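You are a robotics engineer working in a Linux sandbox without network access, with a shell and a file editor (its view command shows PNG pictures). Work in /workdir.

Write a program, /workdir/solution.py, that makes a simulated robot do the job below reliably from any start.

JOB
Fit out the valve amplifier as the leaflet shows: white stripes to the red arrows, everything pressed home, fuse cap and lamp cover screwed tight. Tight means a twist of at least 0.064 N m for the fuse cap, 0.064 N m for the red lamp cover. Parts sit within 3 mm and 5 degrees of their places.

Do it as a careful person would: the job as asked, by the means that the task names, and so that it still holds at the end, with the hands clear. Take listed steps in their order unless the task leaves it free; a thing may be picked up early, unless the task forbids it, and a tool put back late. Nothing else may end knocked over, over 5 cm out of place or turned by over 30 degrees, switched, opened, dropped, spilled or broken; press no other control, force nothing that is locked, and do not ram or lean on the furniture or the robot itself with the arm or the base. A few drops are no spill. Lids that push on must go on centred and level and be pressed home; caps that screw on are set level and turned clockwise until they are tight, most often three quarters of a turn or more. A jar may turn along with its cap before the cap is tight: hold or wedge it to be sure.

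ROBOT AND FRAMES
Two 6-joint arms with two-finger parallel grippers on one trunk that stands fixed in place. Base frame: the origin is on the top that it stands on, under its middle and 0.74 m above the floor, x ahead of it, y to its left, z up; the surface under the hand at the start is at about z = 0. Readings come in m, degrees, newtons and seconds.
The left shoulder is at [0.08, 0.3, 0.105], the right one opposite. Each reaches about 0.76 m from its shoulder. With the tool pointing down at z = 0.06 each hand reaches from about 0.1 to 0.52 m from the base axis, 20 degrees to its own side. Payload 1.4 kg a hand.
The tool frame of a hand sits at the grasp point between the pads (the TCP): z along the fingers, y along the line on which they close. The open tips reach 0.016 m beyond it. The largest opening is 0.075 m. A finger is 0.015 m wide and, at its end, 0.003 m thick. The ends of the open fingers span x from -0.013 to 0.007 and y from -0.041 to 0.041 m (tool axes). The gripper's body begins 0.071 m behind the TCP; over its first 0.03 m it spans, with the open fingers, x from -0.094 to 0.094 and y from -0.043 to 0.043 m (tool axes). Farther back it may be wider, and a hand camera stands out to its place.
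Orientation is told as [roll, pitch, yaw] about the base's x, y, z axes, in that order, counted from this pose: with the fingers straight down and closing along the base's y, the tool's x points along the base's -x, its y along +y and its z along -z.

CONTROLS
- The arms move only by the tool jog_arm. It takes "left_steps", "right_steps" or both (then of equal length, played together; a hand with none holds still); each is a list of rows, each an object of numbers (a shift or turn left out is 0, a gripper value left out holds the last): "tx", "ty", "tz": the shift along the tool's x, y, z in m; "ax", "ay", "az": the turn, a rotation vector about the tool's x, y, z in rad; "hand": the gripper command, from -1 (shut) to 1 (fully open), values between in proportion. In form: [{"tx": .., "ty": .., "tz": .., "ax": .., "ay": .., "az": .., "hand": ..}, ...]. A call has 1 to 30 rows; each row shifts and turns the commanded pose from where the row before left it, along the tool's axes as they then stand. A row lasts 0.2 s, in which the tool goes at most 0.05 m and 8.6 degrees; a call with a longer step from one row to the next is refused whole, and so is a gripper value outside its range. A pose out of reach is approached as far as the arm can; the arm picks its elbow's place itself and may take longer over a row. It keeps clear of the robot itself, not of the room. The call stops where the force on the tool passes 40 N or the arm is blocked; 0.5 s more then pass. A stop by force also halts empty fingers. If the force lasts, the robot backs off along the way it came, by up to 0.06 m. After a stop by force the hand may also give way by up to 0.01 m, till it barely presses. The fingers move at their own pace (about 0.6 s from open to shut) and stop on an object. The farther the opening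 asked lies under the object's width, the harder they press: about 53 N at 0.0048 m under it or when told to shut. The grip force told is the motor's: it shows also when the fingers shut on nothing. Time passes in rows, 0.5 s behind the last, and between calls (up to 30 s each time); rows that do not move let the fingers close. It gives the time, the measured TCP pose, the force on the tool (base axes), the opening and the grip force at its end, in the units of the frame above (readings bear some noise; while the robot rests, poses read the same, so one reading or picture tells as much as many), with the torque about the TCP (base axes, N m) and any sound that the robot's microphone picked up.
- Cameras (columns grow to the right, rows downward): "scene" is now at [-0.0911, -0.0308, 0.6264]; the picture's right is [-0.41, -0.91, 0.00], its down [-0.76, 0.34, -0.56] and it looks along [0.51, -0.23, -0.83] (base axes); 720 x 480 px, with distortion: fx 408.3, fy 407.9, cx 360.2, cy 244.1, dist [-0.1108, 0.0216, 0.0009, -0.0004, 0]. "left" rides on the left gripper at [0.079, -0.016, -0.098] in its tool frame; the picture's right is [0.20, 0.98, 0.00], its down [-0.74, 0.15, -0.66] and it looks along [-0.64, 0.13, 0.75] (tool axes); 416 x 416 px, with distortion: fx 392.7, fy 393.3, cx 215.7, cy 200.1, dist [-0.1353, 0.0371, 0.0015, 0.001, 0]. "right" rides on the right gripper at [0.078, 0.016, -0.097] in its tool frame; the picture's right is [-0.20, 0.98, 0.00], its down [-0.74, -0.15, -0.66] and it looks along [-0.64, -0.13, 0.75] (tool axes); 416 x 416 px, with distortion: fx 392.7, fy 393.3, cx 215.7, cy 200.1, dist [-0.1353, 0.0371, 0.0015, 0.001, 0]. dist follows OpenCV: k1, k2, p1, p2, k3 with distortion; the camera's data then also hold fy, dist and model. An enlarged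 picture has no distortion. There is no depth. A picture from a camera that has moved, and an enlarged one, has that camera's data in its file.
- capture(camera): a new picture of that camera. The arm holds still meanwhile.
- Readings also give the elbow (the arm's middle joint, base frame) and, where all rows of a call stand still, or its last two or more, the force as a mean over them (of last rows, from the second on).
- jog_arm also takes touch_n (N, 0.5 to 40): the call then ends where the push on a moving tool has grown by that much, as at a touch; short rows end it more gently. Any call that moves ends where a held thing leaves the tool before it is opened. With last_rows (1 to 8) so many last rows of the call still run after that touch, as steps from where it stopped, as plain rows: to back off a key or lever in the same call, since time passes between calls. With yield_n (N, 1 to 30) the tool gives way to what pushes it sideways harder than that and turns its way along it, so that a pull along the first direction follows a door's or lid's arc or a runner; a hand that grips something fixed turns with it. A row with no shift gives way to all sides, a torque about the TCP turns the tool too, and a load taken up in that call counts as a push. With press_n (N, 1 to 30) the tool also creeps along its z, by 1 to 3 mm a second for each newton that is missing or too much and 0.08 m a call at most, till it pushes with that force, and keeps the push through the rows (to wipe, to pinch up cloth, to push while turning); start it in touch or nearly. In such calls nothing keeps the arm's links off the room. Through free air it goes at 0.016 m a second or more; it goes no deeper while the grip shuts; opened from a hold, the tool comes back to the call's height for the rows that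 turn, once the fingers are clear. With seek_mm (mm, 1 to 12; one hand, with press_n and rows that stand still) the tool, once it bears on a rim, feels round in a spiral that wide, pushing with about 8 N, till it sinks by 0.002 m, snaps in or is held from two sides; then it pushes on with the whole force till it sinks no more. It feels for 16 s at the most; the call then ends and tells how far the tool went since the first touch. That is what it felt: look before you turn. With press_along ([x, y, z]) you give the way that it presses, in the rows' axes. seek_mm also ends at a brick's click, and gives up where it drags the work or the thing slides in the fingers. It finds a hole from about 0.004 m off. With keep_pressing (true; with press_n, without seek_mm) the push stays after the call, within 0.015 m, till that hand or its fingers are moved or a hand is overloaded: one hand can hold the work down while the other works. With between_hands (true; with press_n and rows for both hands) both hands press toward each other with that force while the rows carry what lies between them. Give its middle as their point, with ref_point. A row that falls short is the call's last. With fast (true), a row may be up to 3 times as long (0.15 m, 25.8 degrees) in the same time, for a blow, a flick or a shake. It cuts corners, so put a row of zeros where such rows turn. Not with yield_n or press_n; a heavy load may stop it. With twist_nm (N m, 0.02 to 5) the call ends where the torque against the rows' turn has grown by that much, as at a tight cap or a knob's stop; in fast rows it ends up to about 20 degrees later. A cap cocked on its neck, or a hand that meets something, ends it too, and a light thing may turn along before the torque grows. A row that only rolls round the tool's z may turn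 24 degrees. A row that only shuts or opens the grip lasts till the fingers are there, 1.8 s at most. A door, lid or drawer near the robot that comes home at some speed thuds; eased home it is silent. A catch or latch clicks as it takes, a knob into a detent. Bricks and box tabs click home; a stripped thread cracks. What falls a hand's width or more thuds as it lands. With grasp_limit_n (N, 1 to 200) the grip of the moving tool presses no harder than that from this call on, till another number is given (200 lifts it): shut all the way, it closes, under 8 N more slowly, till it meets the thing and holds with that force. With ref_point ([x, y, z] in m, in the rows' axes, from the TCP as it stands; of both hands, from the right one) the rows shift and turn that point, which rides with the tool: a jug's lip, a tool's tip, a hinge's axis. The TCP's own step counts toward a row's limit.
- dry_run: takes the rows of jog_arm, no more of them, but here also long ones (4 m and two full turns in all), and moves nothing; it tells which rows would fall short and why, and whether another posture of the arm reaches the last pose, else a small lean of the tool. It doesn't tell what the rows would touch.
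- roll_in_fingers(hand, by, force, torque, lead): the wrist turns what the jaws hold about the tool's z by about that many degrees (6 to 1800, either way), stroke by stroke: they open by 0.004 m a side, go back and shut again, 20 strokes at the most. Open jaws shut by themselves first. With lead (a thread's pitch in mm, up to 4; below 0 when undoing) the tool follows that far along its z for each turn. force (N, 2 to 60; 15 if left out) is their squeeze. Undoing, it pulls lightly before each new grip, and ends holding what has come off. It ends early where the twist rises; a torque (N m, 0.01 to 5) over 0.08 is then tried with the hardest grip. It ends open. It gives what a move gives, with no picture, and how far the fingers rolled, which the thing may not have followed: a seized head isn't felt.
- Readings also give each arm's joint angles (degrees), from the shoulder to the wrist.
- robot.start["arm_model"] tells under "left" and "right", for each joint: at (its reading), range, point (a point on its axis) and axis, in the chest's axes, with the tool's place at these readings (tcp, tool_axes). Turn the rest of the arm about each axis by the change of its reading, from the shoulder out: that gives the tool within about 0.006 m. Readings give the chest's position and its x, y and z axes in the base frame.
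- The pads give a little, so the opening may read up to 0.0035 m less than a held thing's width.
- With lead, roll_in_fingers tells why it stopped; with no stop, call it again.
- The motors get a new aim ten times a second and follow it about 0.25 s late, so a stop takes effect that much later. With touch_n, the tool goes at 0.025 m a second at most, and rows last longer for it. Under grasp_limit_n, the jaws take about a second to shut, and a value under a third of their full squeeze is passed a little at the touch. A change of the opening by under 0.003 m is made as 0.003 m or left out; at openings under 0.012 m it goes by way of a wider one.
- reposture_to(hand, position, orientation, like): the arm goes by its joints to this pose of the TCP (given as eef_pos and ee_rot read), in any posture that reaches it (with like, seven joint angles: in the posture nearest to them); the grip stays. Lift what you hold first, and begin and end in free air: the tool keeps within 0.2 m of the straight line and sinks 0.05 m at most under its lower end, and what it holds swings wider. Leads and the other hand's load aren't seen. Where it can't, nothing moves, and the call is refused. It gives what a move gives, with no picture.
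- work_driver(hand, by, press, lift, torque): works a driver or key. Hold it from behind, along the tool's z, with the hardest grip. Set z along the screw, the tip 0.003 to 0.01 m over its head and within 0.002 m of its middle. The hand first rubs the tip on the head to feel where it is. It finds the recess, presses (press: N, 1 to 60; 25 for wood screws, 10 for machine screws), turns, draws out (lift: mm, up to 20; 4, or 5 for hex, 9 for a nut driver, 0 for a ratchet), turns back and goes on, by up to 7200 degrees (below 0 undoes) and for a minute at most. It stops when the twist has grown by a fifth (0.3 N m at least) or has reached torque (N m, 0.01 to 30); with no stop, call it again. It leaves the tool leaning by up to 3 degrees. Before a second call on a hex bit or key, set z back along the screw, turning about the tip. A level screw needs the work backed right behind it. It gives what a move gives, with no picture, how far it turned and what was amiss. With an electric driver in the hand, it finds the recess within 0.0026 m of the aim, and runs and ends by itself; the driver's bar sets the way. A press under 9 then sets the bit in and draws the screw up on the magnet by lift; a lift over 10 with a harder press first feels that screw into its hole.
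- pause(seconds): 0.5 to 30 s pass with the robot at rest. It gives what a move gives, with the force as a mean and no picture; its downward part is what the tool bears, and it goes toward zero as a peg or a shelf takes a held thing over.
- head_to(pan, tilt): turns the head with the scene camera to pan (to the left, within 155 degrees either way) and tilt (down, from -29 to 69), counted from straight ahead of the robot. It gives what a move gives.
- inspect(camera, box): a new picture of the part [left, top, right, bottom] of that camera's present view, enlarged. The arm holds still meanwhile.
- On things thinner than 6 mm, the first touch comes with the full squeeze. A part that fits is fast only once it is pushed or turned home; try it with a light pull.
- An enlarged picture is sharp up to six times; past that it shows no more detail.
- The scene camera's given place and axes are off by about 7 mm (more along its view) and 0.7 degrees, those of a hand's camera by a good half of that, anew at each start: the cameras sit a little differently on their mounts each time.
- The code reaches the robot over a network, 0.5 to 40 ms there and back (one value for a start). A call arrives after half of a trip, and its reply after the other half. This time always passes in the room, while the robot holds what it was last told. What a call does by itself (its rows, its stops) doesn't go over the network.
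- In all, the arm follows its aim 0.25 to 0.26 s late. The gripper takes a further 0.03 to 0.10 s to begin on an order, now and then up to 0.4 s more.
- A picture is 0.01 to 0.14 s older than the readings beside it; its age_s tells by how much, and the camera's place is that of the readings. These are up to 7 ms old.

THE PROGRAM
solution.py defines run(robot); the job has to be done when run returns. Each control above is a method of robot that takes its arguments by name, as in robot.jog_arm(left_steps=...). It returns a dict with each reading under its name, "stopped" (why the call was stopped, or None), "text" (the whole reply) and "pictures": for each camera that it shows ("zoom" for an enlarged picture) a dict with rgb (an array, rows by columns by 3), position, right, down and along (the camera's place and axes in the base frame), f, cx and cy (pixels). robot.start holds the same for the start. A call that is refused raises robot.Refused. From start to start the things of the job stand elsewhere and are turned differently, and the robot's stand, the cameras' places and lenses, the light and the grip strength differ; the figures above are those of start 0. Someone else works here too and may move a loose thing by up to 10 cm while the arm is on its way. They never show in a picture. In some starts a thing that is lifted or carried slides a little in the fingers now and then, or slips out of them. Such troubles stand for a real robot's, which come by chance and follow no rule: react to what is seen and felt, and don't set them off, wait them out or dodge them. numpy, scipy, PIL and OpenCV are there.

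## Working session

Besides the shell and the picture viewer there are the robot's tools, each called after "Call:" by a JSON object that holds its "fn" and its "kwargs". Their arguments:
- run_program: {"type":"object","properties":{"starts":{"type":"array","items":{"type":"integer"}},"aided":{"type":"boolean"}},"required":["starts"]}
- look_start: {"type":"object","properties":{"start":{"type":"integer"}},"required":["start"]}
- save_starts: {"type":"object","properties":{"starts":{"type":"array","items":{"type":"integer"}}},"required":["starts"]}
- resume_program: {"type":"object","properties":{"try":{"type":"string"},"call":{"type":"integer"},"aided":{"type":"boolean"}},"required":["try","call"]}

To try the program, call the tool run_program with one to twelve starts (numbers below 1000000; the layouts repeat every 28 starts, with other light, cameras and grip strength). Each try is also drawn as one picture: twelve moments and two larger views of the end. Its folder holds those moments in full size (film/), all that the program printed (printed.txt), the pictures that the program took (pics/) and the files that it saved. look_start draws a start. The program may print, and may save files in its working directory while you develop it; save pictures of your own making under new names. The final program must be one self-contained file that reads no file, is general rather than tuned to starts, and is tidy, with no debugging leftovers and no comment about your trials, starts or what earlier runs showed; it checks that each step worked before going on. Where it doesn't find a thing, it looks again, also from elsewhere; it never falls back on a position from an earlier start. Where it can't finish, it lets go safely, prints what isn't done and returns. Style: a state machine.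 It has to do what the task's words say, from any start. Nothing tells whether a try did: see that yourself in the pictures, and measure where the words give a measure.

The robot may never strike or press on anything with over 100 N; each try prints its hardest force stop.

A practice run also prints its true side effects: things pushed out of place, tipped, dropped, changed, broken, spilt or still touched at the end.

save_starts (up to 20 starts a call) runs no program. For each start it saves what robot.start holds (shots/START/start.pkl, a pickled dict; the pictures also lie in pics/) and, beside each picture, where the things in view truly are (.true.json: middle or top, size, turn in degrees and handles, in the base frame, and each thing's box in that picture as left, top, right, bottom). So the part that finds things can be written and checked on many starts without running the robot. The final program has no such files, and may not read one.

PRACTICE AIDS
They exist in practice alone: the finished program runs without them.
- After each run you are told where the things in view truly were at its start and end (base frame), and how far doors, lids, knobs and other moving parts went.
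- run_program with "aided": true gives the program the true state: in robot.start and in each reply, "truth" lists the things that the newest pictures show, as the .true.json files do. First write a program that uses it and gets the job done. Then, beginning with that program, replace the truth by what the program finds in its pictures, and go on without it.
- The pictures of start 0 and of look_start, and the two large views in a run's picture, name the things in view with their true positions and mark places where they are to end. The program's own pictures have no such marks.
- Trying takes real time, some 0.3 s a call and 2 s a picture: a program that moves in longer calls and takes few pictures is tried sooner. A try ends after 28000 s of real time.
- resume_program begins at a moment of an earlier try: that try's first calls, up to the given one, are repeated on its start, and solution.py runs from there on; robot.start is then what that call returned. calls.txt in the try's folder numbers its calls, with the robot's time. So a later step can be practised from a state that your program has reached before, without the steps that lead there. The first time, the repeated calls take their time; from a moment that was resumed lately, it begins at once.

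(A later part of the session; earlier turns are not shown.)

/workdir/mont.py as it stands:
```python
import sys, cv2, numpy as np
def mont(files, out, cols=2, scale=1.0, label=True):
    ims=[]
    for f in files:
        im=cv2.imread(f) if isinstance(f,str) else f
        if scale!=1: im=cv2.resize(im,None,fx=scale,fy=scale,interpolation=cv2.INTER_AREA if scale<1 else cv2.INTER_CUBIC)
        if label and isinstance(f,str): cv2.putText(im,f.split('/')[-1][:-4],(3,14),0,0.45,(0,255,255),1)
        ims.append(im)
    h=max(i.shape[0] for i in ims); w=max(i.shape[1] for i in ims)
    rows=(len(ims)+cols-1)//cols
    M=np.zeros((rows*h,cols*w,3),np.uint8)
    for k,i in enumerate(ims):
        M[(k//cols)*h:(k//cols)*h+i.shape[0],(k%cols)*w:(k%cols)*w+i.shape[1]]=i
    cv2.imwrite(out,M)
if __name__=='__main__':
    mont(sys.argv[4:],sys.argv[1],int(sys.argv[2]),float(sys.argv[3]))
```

```bash
cd /workdir; tail -3 runs/025_start*/log.txt | grep END; wc -l runs/025_start*/calls.txt; n=$(grep -n "TROUBLE" runs/025_start9/log.txt | head -1 | cut -d: -f1); tail -n +$((n-32)) runs/025_start9/log.txt | grep -v -E "(approach|grasp|set_down|insert|confirm|recover) cpu| level " | cut -c1-185 | head -150
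```

```text
 1060 runs/025_start0/calls.txt
  987 runs/025_start1/calls.txt
 1054 runs/025_start18/calls.txt
  541 runs/025_start9/calls.txt
 3642 total
 358    take w 32.0 miss [ 0.4 -1.9  1.6] F [-0.1 -2.3  1.1] g 55.3
 359    inhand #36 q 0.55 reg 0 stripe 0 d [ 1.2  0.8 -0.9] [ 0.6 -0.7 -0. ] foot [-280.3  264.3   47.1] err [-6.  -0.5  4. ] tyaw -120/-31 ttilt 90
 364 carry cpu 0.2 -> hole [-72.2 256.1   8. ] toolz [ 45.7  73.4 -50.3]
 364    inhand #37 q 0.57 reg 0 stripe 0 d [-0.6  0.7 -0.7] [ 0.4 -0.1 -0. ] foot [-73.7 251.1  33.5] err [-6.5 -0.   1.5] tyaw -105/149 ttilt 2
 364    rack n 0 d [0. 0.] 0.0
 365    inhand #38 q 0.59 reg 0 stripe 0 d [0.6 0.1 0. ] [ 0.1 -0.4 -0. ] foot [-74.8 253.6  34.8] err [-8.6  0.3  2.7] tyaw -105/149 ttilt 2
 365    rack n 0 d [0. 0.] 0.0
 366    inhand #39 q 0.57 reg 0 stripe 0 d [-0.1  0.1 -0. ] [ 0.1 -0.1 -0. ] foot [-72. 254.  36.] err [-8.3  0.7  2. ] tyaw -105/149 ttilt 3
 366    rack n 0 d [0. 0.] 0.0
 372    push 4.0 foot [-75.4 261.3  19.4] F [-0.3 -1.   2.2]
 372    slide [ 0.5  0.9 -0. ] -> False foot [-75.4 261.3  19.4] aim [-72.2 256.1   8. ]
 372    inhand #40 q 0.54 reg 0 stripe 0 d [-0.1  3.4  0.6] [1.8 0.2 0. ] foot [-77.  258.2  20. ] err [-9.2 -1.2  1. ] tyaw -105/150 ttilt 2
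 372    rack n 0 d [0. 0.] 0.0
 378    push 4.0 foot [-79.1 256.3  19.7] F [0.2 1.7 3.5]
 378    slide [-0.5 -0.9  0. ] -> False foot [-79.1 256.3  19.7] aim [-72.2 256.1   8. ]
 378    inhand #41 q 0.57 reg 0 stripe 0 d [-0.3  0.8  0.1] [0.3 0.1 0. ] foot [-79.2 255.5  19.8] err [-9.7 -0.8  0.8] tyaw -104/151 ttilt 2
 378    rack n 0 d [0. 0.] 0.0
 384    push 4.0 foot [-80.5 263.8  20.5] F [0.5 1.  5.7]
 384    slide [-0.9  0.5  0. ] -> False foot [-80.5 263.8  20.5] aim [-72.2 256.1   8. ]
 384    inhand #42 q 0.56 reg 0 stripe 0 d [-0.5  4.7 -0.4] [4.6 0.5 0. ] foot [-82.1 259.4  20. ] err [-10.6   1.1   0.9] tyaw -103/152 ttilt 4
 384    rack n 0 d [0. 0.] 0.0
 390    push 4.0 foot [-75.9 257.1  19.2] F [ 0.9 -0.6  7.5]
 390    slide [ 0.9 -0.5  0. ] -> False foot [-75.9 257.1  19.2] aim [-72.2 256.1   8. ]
 390    inhand #43 q 0.57 reg 0 stripe 0 d [0.2 1.4 0.4] [-0.1  0.1 -0. ] foot [-76.7 255.9  19.6] err [-8.4 -0.4  0.6] tyaw -102/153 ttilt 1
 390    rack n 0 d [0. 0.] 0.0
 396    push 4.0 foot [-77.2 262.8  19.8] F [1.4 1.3 3. ]
 396    slide [ 0.5  0.9 -0. ] -> False foot [-77.2 262.8  19.8] aim [-72.2 256.1   8. ]
 396    inhand #44 q 0.56 reg 0 stripe 0 d [-0.4  0.3  0.2] [0.4 0.3 0. ] foot [-77.  262.3  20. ] err [-9.  -0.3  1. ] tyaw -101/155 ttilt 1
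 396    rack n 0 d [0. 0.] 0.0
 396 TROUBLE in set_down : the blue capacitor does not go in
 402 carry cpu 0.2 -> lay [-285.6  271.    17. ] toolz [-30.8  18.1 -93.4]
 402    inhand #45 q 0.63 reg 0 stripe 0 d [ 0.2 -1.5  0.2] [-0.  -0.4  0. ] foot [-281.8  268.6   32.7] err [-6.4  0.8  5.3] tyaw -124/-30 ttilt 89
 403    inhand #46 q 0.63 reg 0 stripe 0 d [0.1 0.3 0.1] [ 0.1 -0.1 -0. ] foot [-285.3  269.8   34.8] err [-5.8  0.2  5. ] tyaw -122/-30 ttilt 89
 408 choose cpu 3.2 === blue capacitor at [-249.6  251.3   17. ] stands 0 may_seat 1 cost 2.4 right
 413    check #47 q 0.59 moved [-1.4 -1.9  3.9] stripe 0 or 1 err [-6.5  0.3  5.1] tyaw -120/-30 ttilt 90
 415    check #48 q 0.60 moved [0.2 0.5 0.5] stripe 0 or 1 err [-6.2  0.9  5.6] tyaw -120/-30 ttilt 90
 418    take w 32.0 miss [-0.2 -0.7  2. ] F [ 0.8 -0.6  0.8] g 56.2
 419    inhand #49 q 0.57 reg 0 stripe 0 d [ 0.3  0.5 -1.1] [ 0.5 -0.2 -0. ] foot [-275.1  258.9   44.9] err [-5.7  0.3  3.8] tyaw -120/-30 ttilt 90
 423 carry cpu 0.3 -> hole [-72.2 256.1   8. ] toolz [ 84.1  19.8 -50.3]
 423    inhand #50 q 0.56 reg 0 stripe 0 d [ 0.1 -0.2 -0.1] [ 0.2 -0.2 -0. ] foot [-69.1 254.   37.8] err [-6.   1.5  2.8] tyaw -151/104 ttilt 3
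 423    rack n 0 d [0. 0.] 0.0
 430    push 4.0 foot [-73.4 255.   20.9] F [-1.6  2.   3.9]
 430    slide [ 1.   0.2 -0. ] -> False foot [-73.4 255.   20.9] aim [-72.2 256.1   8. ]
 430    inhand #51 q 0.56 reg 0 stripe 0 d [-0.6 -2.  -0.7] [-0.1  0.2 -0. ] foot [-71.3 255.   20.1] err [-4.4  1.5  1.1] tyaw -151/105 ttilt 2
 430    rack n 0 d [0. 0.] 0.0
 436    push 4.0 foot [-78.7 255.8  19.9] F [-1.   1.4  3.2]
 436    slide [-1.  -0.2  0. ] -> False foot [-78.7 255.8  19.9] aim [-72.2 256.1   8. ]
 436    inhand #52 q 0.58 reg 0 stripe 0 d [-0.1 -0.1  0.3] [0.1 0.1 0. ] foot [-78.6 255.7  20.3] err [-7.   3.   1.3] tyaw -151/105 ttilt 2
 436    rack n 0 d [0. 0.] 0.0
 442    push 4.0 foot [-74.6 262.6  20.4] F [-0.6  0.3  5.5]
 442    slide [-0.3  1.   0. ] -> False foot [-74.6 262.6  20.4] aim [-72.2 256.1   8. ]
 442    inhand #53 q 0.56 reg 0 stripe 0 d [-0.2  0.  -0.1] [-0.1  0.  -0. ] foot [-74.6 262.4  20.3] err [-6.4  3.2  1.3] tyaw -150/106 ttilt 2
 442    rack n 0 d [0. 0.] 0.0
 448    push 4.0 foot [-71.  253.2  21. ] F [-0.4 -0.4  3.4]
 448    slide [ 0.3 -1.   0. ] -> False foot [-71.  253.2  21. ] aim [-72.2 256.1   8. ]
 448    inhand #54 q 0.54 reg 0 stripe 0 d [ 0.  -0.1 -0.3] [-0.1 -0.   0. ] foot [-70.9 253.3  20.7] err [-4.2  1.6  1.7] tyaw -150/106 ttilt 1
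 448    rack n 0 d [0. 0.] 0.0
 454    push 4.0 foot [-76.7 254.3  19.6] F [-0.1  0.6  5.8]
 454    slide [ 1.   0.3 -0. ] -> False foot [-76.7 254.3  19.6] aim [-72.2 256.1   8. ]
 454    inhand #55 q 0.56 reg 0 stripe 0 d [0.2 1.8 0.3] [ 0.1 -0.  -0. ] foot [-78.4 254.   20. ] err [-6.3  0.9  2. ] tyaw -149/106 ttilt 3
 454    rack n 0 d [0. 0.] 0.0
 454 TROUBLE in set_down : the blue capacitor does not go in
 459 carry cpu 0.3 -> lay [-290.6  250.3   17. ] toolz [-48.3  -0.1 -87.6]
 459    inhand #56 q 0.56 reg 0 stripe 0 d [0.1 0.9 0.4] [ 0.2 -0.1 -0. ] foot [-286.   250.2   35.1] err [-7.5 -0.5  3.3] tyaw -91/0 ttilt 89
 464 choose cpu 3.4 === blue capacitor at [-249.6  251.3   17. ] stands 0 may_seat 1 cost 2.3 left
 470    check #57 q 0.65 moved [ 2. -1.  2.] stripe 0 or 1 err [-8.1 -1.   3.2] tyaw -90/-1 ttilt 90
 476    check #58 q 0.56 moved [ 7.   0.4 -2.2] stripe 0 or 1 err [-1.2 -0.4  1.3] tyaw -90/-0 ttilt 90
 480    take w 32.0 miss [-0.5 -0.2 -0.5] F [ 0.5 -1.1  0.6] g 56.2
 481    inhand #59 q 0.59 reg 0 stripe 0 d [ 0.4  0.4 -0.2] [ 0.3 -0.2 -0. ] foot [-262.8  247.6   42.2] err [-0.3 -0.5  0.5] tyaw -89/-0 ttilt 90
 485 carry cpu 0.1 -> hole [-72.2 256.1   8. ] toolz [-43.  -69.2 -58. ]
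 485    inhand #60 q 0.57 reg 0 stripe 0 d [-0.2 -0.1  0.1] [ 0.6 -0.1 -0. ] foot [-70.2 256.4  40.7] err [-0.1  0.6 -0.3] tyaw 73/-31 ttilt 1
 485    rack n 0 d [0. 0.] 0.0
 490    push 4.0 foot [-74.9 256.7   7.5] F [-0.8 -0.1  2.3]
 491    slide [-0.5 -0.9  0. ] -> True foot [-74.4 256.    7.7] aim [-72.2 256.1   8. ]
 494 choose cpu 3.4 === blue capacitor at [-72.2 256.1  49. ] stands 1 may_seat 1 cost 0.6 right
 503    rack n 0 d [0. 0.] 0.0
 503    check #61 q 0.60 moved [-9.3 -1.   0.7] stripe 0 or 1 err [-7.9 -1.5  0.7] tyaw 74/-143 ttilt 0
 507    rack n 0 d [0. 0.] 0.0
 507    check #62 q 0.57 moved [-1.3  3.5  1.7] stripe 0 or 1 err [-8.3  0.9  2.2] tyaw 74/-101 ttilt 0
 509    rack n 0 d [0. 0.] 0.0
 509    check #63 q 0.59 moved [-0.4 -1.9 -1.8] stripe 0 or 1 err [-8.9 -0.2  0.1] tyaw 74/167 ttilt 0
 513    rack n 2 d [-4.6  5.2] 0.0
 513    check #64 q 0.60 moved [3.2 3.3 1.3] stripe 0 or 1 err [-6.9  1.7  1.4] tyaw 74/-19 ttilt 0
 518    rack n 1 d [-5.2 -5.7] 0.0
 518    check #65 q 0.60 moved [-1.7 -5.3 -1.2] stripe 1 or 1 err [-8.6 -1.9 -0.1] tyaw 74/-16 ttilt 0
 522    take w 32.8 miss [-0.8 -1.5  0.6] F [-0.3 -0.5 -0.2] g 55.6
 524    inhand #66 q 0.53 reg 0 stripe 1 d [-2.   0.6  0.7] [0.8 1.7 1.5] foot [-82.8 255.1  32. ] err [-7.6 -1.1  1. ] tyaw 74/-14 ttilt 1
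 529 carry cpu 0.4 -> SEAT [  -2. -124.   45.] toolz [ 19.9 -13.5 -97.1]
 529    inhand #67 q 0.54 reg 0 stripe 1 d [0.3 0.2 0.3] [0.1 0.1 0.4] foot [  -2.4 -126.5   70.1] err [ 2.4  1.4 -0.9] tyaw -93/179 ttilt 1
 529    holder [  -0.5 -122.5   55.5] d [1.5 1.4 0. ]
 538    lower -> True foot [   0.6 -122.8   45.7] aim [  -0.5 -122.5   45. ]
 539    push 9 foot [   0.3 -123.1   44.9] F [ 4.1  0.4 11. ]
 540    ! jog_arm heard: snap
 540    push 18 foot [  -0.3 -123.4   43.2] F [-0.9 -0.1 15. ]
 543    CONFIRM #68 blue capacitor q 0.57 d [ 0.1 -0.1  0.2] tilt 0.8 err [1.  1.4 0. ] tyaw -94/179 ttilt 0 stripe 1 -1.1 TRUEYAW -93.0
 543 choose cpu 2.4 === blue capacitor at [161.  254.3  16.5] stands 0 may_seat 1 cost 9.4 left
 550    check #69 q 0.51 moved [-4.   1.8 -0.4] stripe 0 or 1 err [-7.   4.2 -0.2] tyaw -7/83 ttilt 90
 557    check #70 q 0.47 moved [ 6.9  0.3 -4.4] stripe 0 or 1 err [-0.9  4.6 -4. ] tyaw -7/84 ttilt 90
 561    check #71 q 0.73 moved [-0.1  0.9 -0.5] stripe 0 or 1 err [-0.2  5.  -2.6] tyaw -7/83 ttilt 90
 565    take w 29.6 miss [-6.3 -2.2 -7.4] F [-2.2  2.   5.7] g 56.1
 566    inhand #72 q 0.46 reg 0 stripe 0 d [ 0.7 -1.8 -0.2] [-0.1  0.  -0. ] foot [157.3 222.3  44. ] err [ 0.   8.1 -1.7] tyaw -33/83 ttilt 90
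 572 carry cpu 0.6 -> hole [-82.  255.3   8. ] toolz [ 65.8  36.3 -66. ]
 572    inhand #73 q 0.44 reg 0 stripe 0 d [ 0.1 -1.6 -0.1] [-0.5  0.  -0. ] foot [-119.1  233.    36.8] err [-1.6 -1.8  6.8] tyaw -150/119 ttilt 1
 572    rack n 0 d [0. 0.] 0.0
 573    inhand #74 q 0.52 reg 0 stripe 0 d [ 0.2  0.8 -0.2] [ 0.2 -0.  -0. ] foot [-83.3 253.3  34.6] err [-1.4 -1.7  7.6] tyaw -150/119 ttilt 2
 573    rack n 0 d [0. 0.] 0.0
 574    inhand #75 q 0.52 reg 0 stripe 0 d [-0.2 -0.1 -0.1] [ 0.1 -0.  -0. ] foot [-82.3 253.3  36.5] err [-1.6 -1.4  6.5] tyaw -150/119 ttilt 2
 574    rack n 0 d [0. 0.] 0.0
 580    push 4.0 foot [-92.3 248.3  19.4] F [0.3 0.8 1.5]
 580    slide [-0.9 -0.5  0. ] -> False foot [-92.3 248.3  19.4] aim [-82.  255.3   8. ]
 580    inhand #76 q 0.55 reg 0 stripe 0 d [ -0.1 -23.7   1.4] [-15.8   0.   -0. ] foot [-71.8 260.1  20.6] err [-2.5 -1.6  2.2] tyaw -150/119 ttilt 14
 580    rack n 2 d [ 6.7 -0.1] 0.0
 584    ! jog_arm stopped in row 3 (left hand): the held thing left the tool; the commanded pose is now the measured one
 584 TROUBLE in set_down : the left arm has stopped: stopped in row 3 (left hand): the held thing left the tool; the commanded pose is now the measured one
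 584    GIVE UP blue capacitor [-81.  254.4  60.2]
 588 search cpu 0.6 [('blue capacitor', 1), ('cream knob', 1)] unseen 174
 590 search cpu 0.3 [('blue capacitor', 1), ('cream knob', 1)] unseen 147
 592 search cpu 0.4 [('blue capacitor', 1), ('cream knob', 1)] unseen 122
 594 search cpu 0.3 [('blue capacitor', 1), ('cream knob', 1)] unseen 118
 594 search cpu 0.0 [('blue capacitor', 1), ('cream knob', 1)] unseen 118
 594 choose cpu 0.0 
 605 survey cpu 4.0 [('blue capacitor', 1), ('cream knob', 1)] unseen 833
 611 search cpu 0.4 [('blue capacitor', 1), ('cream knob', 1)] unseen 778
 616 search cpu 0.4 [('blue capacitor', 1), ('cream knob', 1)] unseen 678
 621 search cpu 0.7 [('blue capacitor', 1), ('cream knob', 1)] unseen 635
 624 search cpu 0.8 [('blue capacitor', 1), ('cream knob', 1)] unseen 588
 626 search cpu 0.6 [('blue capacitor', 1), ('cream knob', 1)] unseen 543
 630 search cpu 0.8 [('blue capacitor', 1), ('cream knob', 1)] unseen 495
 637 search cpu 0.4 [('blue capacitor', 1), ('cream knob', 1)] unseen 465
 641 search cpu 0.5 [('blue capacitor', 1), ('cream knob', 1)] unseen 418
 646 search cpu 0.6 [('blue capacitor', 1), ('cream knob', 1)] unseen 405
 650 search cpu 0.5 [('blue capacitor', 1), ('cream knob', 1)] unseen 389
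 652 search cpu 0.3 [('blue capacitor', 1), ('cream knob', 1)] unseen 370
 658 search cpu 0.4 [('blue capacitor', 1), ('cream knob', 1)] unseen 362
 662 search cpu 1.0 [('blue capacitor', 1), ('cream knob', 1)] unseen 180
 668 search cpu 0.4 [('blue capacitor', 1), ('cream knob', 1)] unseen 176
 671 search cpu 0.5 [('blue capacitor', 1), ('cream knob', 1)] unseen 169
 671 search cpu 0.0 [('blue capacitor', 1), ('cream knob', 1)] unseen 160
 671 choose cpu 0.0 
 683 survey cpu 3.9 [('blue capacitor', 1), ('cream knob', 1)] unseen 846
 688 search cpu 0.5 [('blue capacitor', 1), ('cream knob', 1)] unseen 745
 692 search cpu 0.5 [('blue capacitor', 1), ('cream knob', 1)] unseen 673
 694 search cpu 0.5 [('blue capacitor', 1), ('cream knob', 1)] unseen 613
 696 search cpu 0.7 [('blue capacitor', 1), ('cream knob', 1)] unseen 579
 698 search cpu 0.5 [('blue capacitor', 1), ('cream knob', 1)] unseen 537
 705 search cpu 0.5 [('blue capacitor', 1)] unseen 506
 708 search cpu 0.4 [('blue capacitor', 1)] unseen 490
 710 search cpu 0.3 [('blue capacitor', 1)] unseen 430
 716 search cpu 0.3 [('blue capacitor', 1)] unseen 407
 719 search cpu 0.6 [('blue capacitor', 1)] unseen 396tail: option used in invalid context -- 3
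```

```bash
cd /workdir; rm -f /tmp/a.png; python mont.py /tmp/a.png 3 0.6 runs/025_start9/m/{037,040,050,060,061,064}.jpg; grep -n "def fit_rack" -B2 -A48 src/60_vision.py; grep END runs/025_start*/log.txt
```

```text
345-
346-
347:def fit_rack(sight, rack, reach):
348-    """The rack's pose from its holes, and how many of them show; it is turned only by four or more."""
349-    expected, found = rack_holes(sight, rack, reach)
350-    if not len(found):
351-        return rack, 0
352-    before, after = expected - expected.mean(0), found - found.mean(0)
353-    turn = np.arctan2(np.cross(before, after)[:, 2].sum(), np.sum(before * after)) if len(found) >= 4 else 0.0
354-    return pose(axis_turn(2, turn), found.mean(0)) @ shifted(rack, -expected.mean(0)), len(found)
355-
356-
357-def find_fuse(sights, bench):
358-    """The fuse where it stands in one of the tray's stands, or None."""
359-    found = []
360-    for foot, sight in itertools.product(apply(bench.tray, np.insert(FUSE_STANDS, 2, TRAY_TOP, axis=1)), sights):
361-        if sight.sees(foot + 0.025 * UP):
362-            fuse = Part(FUSE, pose(place=foot))
363-            fuse.quality = refit(sight, bench, fuse)
364-            found.append(fuse)
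365-    return max((fuse for fuse in found if fuse.quality > DOUBTFUL * FUSE.least), key=lambda fuse: fuse.quality, default=None)
366-
367-
368-def fit_outline(sights, frame, corners_for, colour):
369-    """Shifts and turns a flat-standing thing until its outline, which depends on the eye, meets the pictures."""
370-    shares = np.linspace(0.06, 0.94, 24)[:, None, None]
371-
372-    def score(offsets, closeness):
373-        frames = frame @ pose(axis_turn(2, offsets[:, 2]), offsets * (1, 1, 0))
374-        total = 0
375-        for sight in sights:
376-            starts, ends, outward = corners_for(apply(inverse(frame), sight.eye))
377-            points = apply(frames, (starts + shares * (ends - starts)).reshape(-1, 3))
378-            shows = sight.sees(points[0])
379-            if shows.any():
380-                ways = np.tile(outward, (len(shares), 1))[shows] @ frame[:3, :3].T
381-                total = total + sight.edge_scores(points[:, shows], ways, COLOURS.index(colour), 0.02 * closeness).sum(1)
382-        return total - 0.01 * np.sum(offsets ** 2, 1)
383-
384-    return frame @ flat_pose(*climb(score, [0.018, 0.018, 3 * DEG], 9))
385-
386-
387-def board_outline(half, top):
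388-    def corners_for(eye):
389-        outward = np.array([(1, 0, 0), (0, 1, 0), (-1, 0, 0), (0, -1, 0)])
390-        middles, sideways = outward * (*half, 0), np.cross(UP, outward) * (*half, 0)
391-        middles[:, 2] = np.where(np.sum((eye - middles) * outward, 1) > 0, 0, top)
392-        return middles - sideways, middles + sideways, outward
393-    return corners_for
394-
395-
runs/025_start0/log.txt:1432 END real 2930 cpu 215
runs/025_start1/log.txt:1377 END real 2931 cpu 210
runs/025_start18/log.txt:1470 END real 3038 cpu 218
runs/025_start9/log.txt: 748 END real 1773 cpu 117
```

View /tmp/a.png

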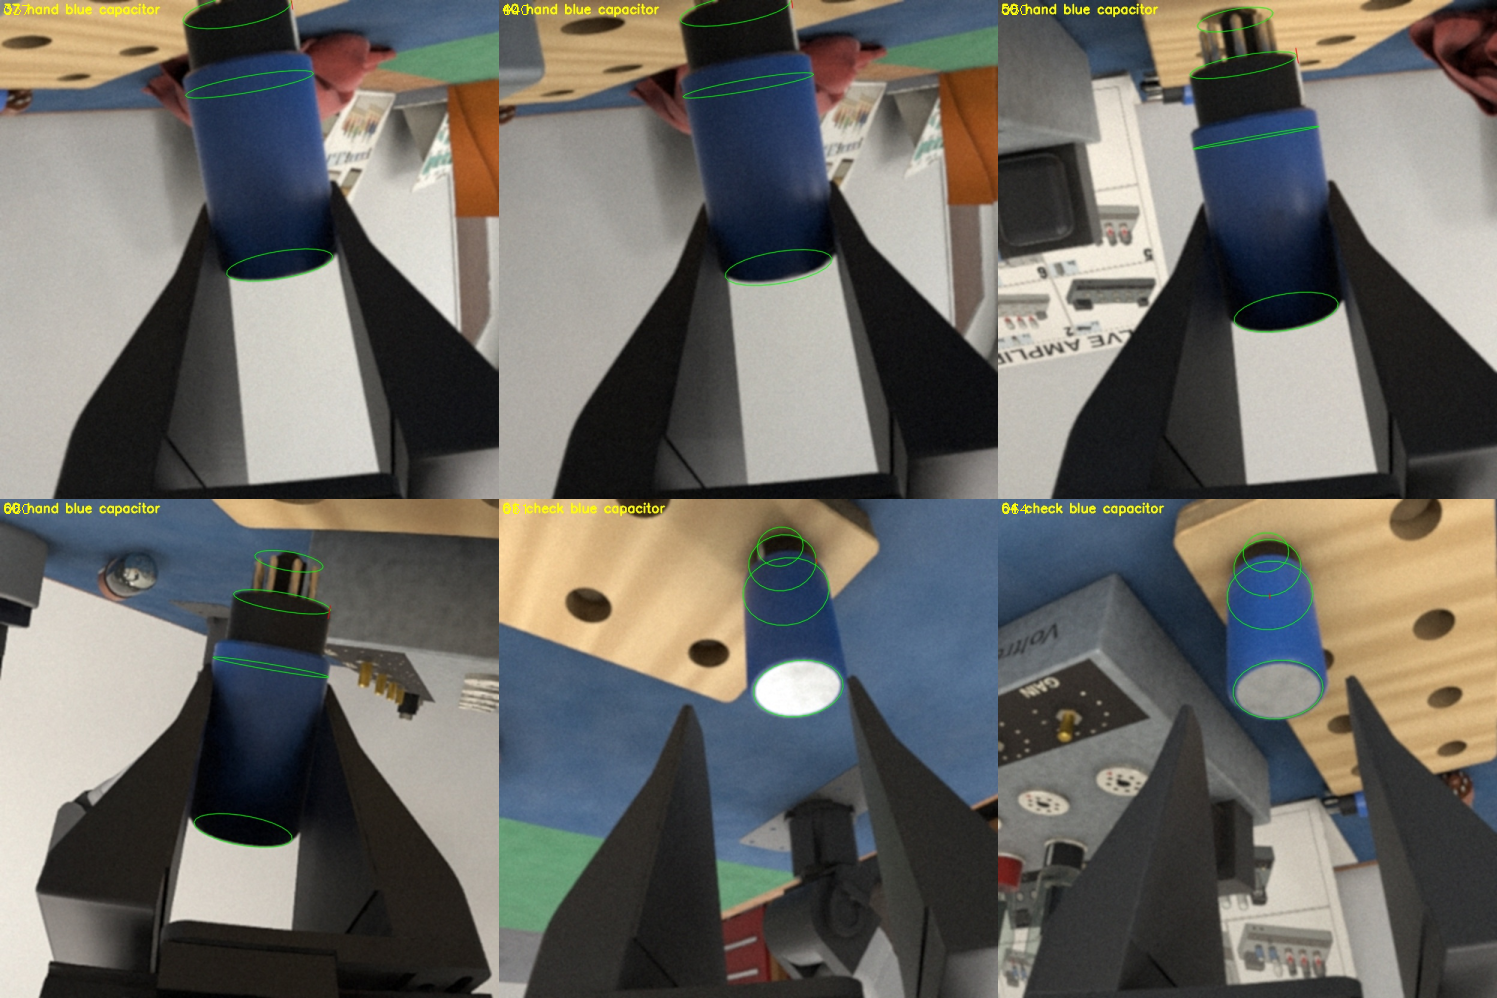

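```bash
cd /workdir; cut -c1-175 runs/025_start18/log.txt | grep -E "TROUBLE|CONFIRM|!|slide|MISTAK|GIVE|rack n|stir|take w" | grep -v "heard: snap" | grep -v "valve shield does not go home" | awk '$1<1240' | cut -c1-150 | head -150
```

```text
  68    GIVE UP cream knob [ 113.8 -297.1   16.9]
 152    take w 30.3 miss [-0.6  1.5 -3.9] F [-1.5 -0.7  1. ] g 57.7
 175    take w 29.9 miss [1.4 0.5 0.3] F [-1.5 -0.7  1.2] g 58.1
 195 TROUBLE in approach : the tall valve does not show from above the hold
 214    take w 29.9 miss [ 0.3 -0.1  1.6] F [1.3 2.3 0.5] g 57.9
 222    rack n 0 d [0. 0.] -0.0
 223    rack n 0 d [0. 0.] -0.0
 224    rack n 0 d [0. 0.] -0.0
 231    slide [ 0.5  0.9 -0. ] -> False foot [-76.6 256.5  18.1] aim [-74.5 252.1   8. ]
 231    rack n 0 d [0. 0.] -0.0
 237    slide [-0.5 -0.9  0. ] -> False foot [-78.  249.4  19.5] aim [-74.5 252.1   8. ]
 237    rack n 0 d [0. 0.] -0.0
 244    slide [-0.9  0.5  0. ] -> True foot [-84.9 254.9   9.7] aim [-74.5 252.1   8. ]
 251    rack n 1 d [-3.   7.2] -0.0
 256    take w 30.6 miss [-1.  -0.8  2.8] F [ 0.3 -0.1 -0.1] g 58.1
 274    CONFIRM #23 tall valve q 0.56 d [-0.2  1.  -0.4] tilt 0.5 err [-2.3  3.6  0. ] tyaw -92/179 ttilt 0 stripe 1 -1.0 TRUEYAW -91.0
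 288    take w 29.9 miss [-0.4 -0.   2. ] F [ 1.2  1.4 -1. ] g 57.5
 294    rack n 1 d [3.4 0.4] -0.0
 295    rack n 0 d [0. 0.] -0.0
 302    slide [-0.5 -0.9  0. ] -> True foot [-14.7 257.5   4.5] aim [-12.3 259.8   8. ]
 311    rack n 3 d [-5.5 -2.2] -0.0
 316    rack n 2 d [0.6 3.1] -0.0
 319    rack n 3 d [-1.1 -1.6] -0.0
 323    take w 30.9 miss [-0.8  1.1  1.4] F [1.  1.1 1.1] g 58.0
 343    CONFIRM #35 tall valve q 0.55 d [-0.4 -0.7  0.4] tilt 0.2 err [-1.5  3.8  0. ] tyaw -92/179 ttilt 0 stripe 1 -0.6 TRUEYAW -91.0
 356    take w 28.9 miss [0.5 0.5 1.7] F [0.4 0.3 1.1] g 58.0
 361    rack n 4 d [ 2.1 -0.8] -0.3
 362    rack n 4 d [-0.  -0.3] -0.1
 368    slide [ 1. -0. -0.] -> True foot [-77.3 256.3   8.3] aim [-78.5 258.5   8. ]
 379    rack n 2 d [ 5.3 -1.8] -0.0
 383    take w 36.4 miss [ 0.4 -1.3  0.9] F [0.  1.6 0.4] g 58.2
 402    CONFIRM #45 rectifier valve q 0.66 d [-0.1 -1.  -0.4] tilt 0.2 err [-0.9  0.6  1. ] tyaw -90/179 ttilt 0 stripe 1 -0.5 TRUEYAW -89.0
 414    take w 32.0 miss [ 1.3 -0.6  1.9] F [-0.7 -0.4  0.3] g 58.0
 420    rack n 0 d [0. 0.] -0.0
 421    rack n 0 d [0. 0.] -0.0
 422    rack n 0 d [0. 0.] -0.0
 428    slide [ 0.9  0.5 -0. ] -> False foot [-15.9 254.1  17.4] aim [-11.2 256.4   8. ]
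 428    rack n 0 d [0. 0.] -0.0
 434    slide [-0.9 -0.5  0. ] -> False foot [-14.7 256.4  18.1] aim [-11.2 256.4   8. ]
 434    rack n 0 d [0. 0.] -0.0
 441    slide [-0.5  0.9  0. ] -> False foot [-13.5 261.4  18.4] aim [-11.2 256.4   8. ]
 441    rack n 0 d [0. 0.] -0.0
 446    slide [ 0.9  0.5 -0. ] -> False foot [-14.8 256.6  17.6] aim [-11.2 256.4   8. ]
 446    rack n 0 d [0. 0.] -0.0
 454    slide [-0.5  0.8  0. ] -> False foot [-11.9 258.6  18.5] aim [-11.2 256.4   8. ]
 454    rack n 0 d [0. 0.] -0.0
 454 TROUBLE in set_down : the blue capacitor does not go in
 483    take w 32.0 miss [ 2.9 -0.6  1.1] F [-1.1 -0.5  0.4] g 58.6
 488    rack n 2 d [-1.9  0.7] -0.0
 489    rack n 0 d [0. 0.] -0.0
 490    rack n 0 d [0. 0.] -0.0
 498    slide [ 0.5  0.9 -0. ] -> True foot [-10.  257.5  10.9] aim [-13.1 257.1   8. ]
 507    rack n 4 d [-4.4  1.5] -0.2
 510    rack n 2 d [ 0.8 -1.9] -0.0
 512    rack n 3 d [1.3 0.2] -0.0
 516    rack n 2 d [1.4 3.3] -0.0
 521    take w 32.6 miss [-0.  -0.9  1.6] F [-0.2  0.7  0.6] g 58.3
 526    rack n 3 d [-3.4 -2. ] -0.0
 527    rack n 2 d [-0.6  0.9] -0.0
 534    slide [ 0.5  0.9 -0. ] -> True foot [-17.7 258.9   9.8] aim [-18.1 259.2   8. ]
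 541    rack n 0 d [0. 0.] -0.0
 546    rack n 3 d [ 1.8 -2.4] -0.0
 551    rack n 2 d [4.4 1.2] -0.0
 557    rack n 3 d [-5.  -0.5] -0.0
 562    rack n 2 d [ 5.8 -0.1] -0.0
 566    rack n 3 d [-2.9  2. ] -0.0
 566 TROUBLE in approach : no hold on the blue capacitor stays good
 579    rack n 3 d [-2.4 -3. ] -0.0
 583    take w 32.6 miss [-2.4 -1.5  0.1] F [ 0.3  0.4 -0.5] g 58.1
 590 TROUBLE in insert : the stripe of the blue capacitor does not show
 596    rack n 4 d [0.2 0.1] -0.1
 603    slide [ 0.  1. -0.] -> True foot [-18.  260.4   7.5] aim [-16.2 256.6   8. ]
 609    rack n 2 d [-1.2  0.6] -0.0
 611    rack n 1 d [ 1.5 -0.8] -0.0
 615    take w 32.0 miss [0.6 0.3 1.5] F [0.2 0.2 0.2] g 57.8
 630    stir 3.5 from 61.8 foot [  -2.2 -122.    61.9]
 636    stir 5.5 from 61.9 foot [  -1.9 -124.7   48.9]
 641    CONFIRM #86 blue capacitor q 0.65 d [-1.6 -0.4  1.2] tilt 1.5 err [0.1 0.2 0. ] tyaw -91/179 ttilt 0 stripe 1 -0.1 TRUEYAW -90.0
 653    take w 32.0 miss [ 0.3 -1.2  0.9] F [-0.9 -0.2  1.6] g 58.0
 662    rack n 0 d [0. 0.] -0.0
 668    slide [ 0.3  1.  -0. ] -> True foot [-80.  257.5   9.1] aim [-77.9 257.    8. ]
 675    rack n 3 d [-0.8  3. ] -0.0
 679    take w 32.6 miss [ 0.  -0.3  1.3] F [-0.2  1.2  1.2] g 57.4
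 694    CONFIRM #94 blue capacitor q 0.59 d [-1.1 -0.6  0.8] tilt 1.4 err [-0.3  0.3  0. ] tyaw -90/179 ttilt 0 stripe 1 -0.4 TRUEYAW -89.0
 704    rack n 4 d [ 1.4 -0.4] 0.8
 708    take w 26.5 miss [-1.3 -2.1  2.2] F [-0.4 -0.8 -0.2] g 58.0
 720    stir 3.5 from 58.4 foot [ -3.4 137.   45.9]
 727    CONFIRM #99 short valve q 0.59 d [-0.1 -1.1  1.2] tilt 0.4 err [-1.9  1.3  0. ] tyaw -92/179 ttilt 0 stripe 1 -0.3 TRUEYAW -91.0
 742    take w 25.8 miss [-0.5 -0.8  0.2] F [-1.3  0.1  2.8] g 57.9
 747    rack n 3 d [ 2.5 -0.6] -0.0
 749    rack n 3 d [-0.6 -0.8] -0.0
 755    slide [ 0.3  1.  -0. ] -> False foot [-75.3 312.   23.5] aim [-75.2 318.9   8. ]
 755    rack n 2 d [1.2 5.6] -0.0
 760    slide [-0.3 -1.   0. ] -> False foot [-79.1 316.7  22.7] aim [-74.1 324.6   8. ]
 760    rack n 3 d [-1.6  1.8] -0.0
 766    slide [-1.   0.3  0. ] -> False foot [-78.6 323.6  23.7] aim [-75.7 326.3   8. ]
 766    rack n 3 d [-0.2  0. ] -0.0
 772    slide [ 1.  -0.3  0. ] -> False foot [-68.1 323.1  20.6] aim [-75.9 326.4   8. ]
 772    rack n 3 d [0.6 1. ] -0.0
 778    slide [ 0.3  1.  -0. ] -> False foot [-73.7 329.3  20. ] aim [-75.3 327.3   8. ]
 778    rack n 3 d [0.4 1.5] -0.0
 778 TROUBLE in set_down : the short valve does not go in
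 804    take w 26.2 miss [0.1 0.8 0.3] F [-0.7  0.   2.6] g 58.1
 810    rack n 0 d [0. 0.] -0.0
 817    slide [-0.7 -0.7  0. ] -> True foot [-77.3 265.4   7.6] aim [-74.6 266.8   8. ]
 829    rack n 4 d [-3.1 -2.3] -2.7
 832    rack n 3 d [-2.5 -3. ] -0.0
 834    rack n 2 d [0.4 0.4] -0.0
 838    take w 27.2 miss [-2.   0.5  2.7] F [-1.2 -1.2  0. ] g 58.5
 858    CONFIRM #120 short valve q 0.54 d [ 0.2 -1.4  0.9] tilt 0.4 err [-2.1  1.7  0. ] tyaw -92/179 ttilt 0 stripe 1 -0.2 TRUEYAW -91.0
 879    take w 26.9 miss [0.3 0.6 0.1] F [-0.8 -1.5  4.4] g 57.8
 898    take w 25.8 miss [ 0.3 -0.9  0.7] F [0.8 0.5 0.9] g 57.9
 908    rack n 0 d [0. 0.] -0.0
 913    slide [ 0.6  0.8 -0. ] -> False foot [-81.1 270.7  18. ] aim [-81.1 266.3   8. ]
 913    rack n 0 d [0. 0.] -0.0
 920    slide [-0.6 -0.8  0. ] -> True foot [-82.2 263.7  11. ] aim [-81.1 266.3   8. ]
 927    rack n 3 d [0.3 1.3] -0.0
 931    take w 26.5 miss [ 0.5 -0.6  0.8] F [-0.8 -0.2 -0.9] g 57.6
 948    CONFIRM #133 short valve q 0.54 d [-0.5 -1.   0.1] tilt 0.3 err [-0.6  0.6  0. ] tyaw -90/179 ttilt 0 stripe 1 -0.3 TRUEYAW -89.0
 965    take w 34.0 miss [1.6 0.1 1.2] F [ 0.8 -0.1 -0.6] g 57.7
 992    take w 34.0 miss [0.4 1.3 2. ] F [-0.3 -0.2  0. ] g 58.2
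1010    ! jog_arm stops so far: 1 | stopped in row 4 (left hand): the arm was blocked; the commanded pose is now the measured one
1010 TROUBLE in insert : the left arm has stopped: stopped in row 4 (left hand): the arm was blocked; the commanded pose is now the measured one
1035    take w 33.7 miss [-0.7  0.1  1.7] F [-0.3  0.1  0.2] g 58.0
1079    take w 33.3 miss [-0.4 -2.   2.1] F [ 0.3 -1.4  0.5] g 57.7
1085 TROUBLE in insert : the valve shield sits too differently in the fingers
1110    take w 34.0 miss [-0.6  0.2  0.5] F [ 0.7 -3.2  2.2] g 57.8
1130    take w 34.0 miss [ 0.  -0.6  1.2] F [-0.7 -0.8  0.1] g 57.2
1156    ! jog_arm heard: pop | stops so far: 1
1175    take w 34.0 miss [2.2 1.4 1.5] F [-0.5  0.9 -0.6] g 57.7
1200    CONFIRM #169 valve shield q 0.59 d [-0.4 -0.2 -1.4] tilt 0.4 err [-0.5  0.   2. ] tyaw -145/119 ttilt 0 
1210    take w 33.3 miss [1.5 0.5 0.9] F [ 0.2 -0.3  0.5] g 57.9
1229    ! jog_arm heard: pop | stops so far: 2, the hardest at 40 N | stopped in row 3 (right hand): the force on the tool passed its limit at 40 N (t
1229 TROUBLE in insert : the right arm has stopped: stopped in row 3 (right hand): the force on the tool passed its limit at 40 N (the readings are fr
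```

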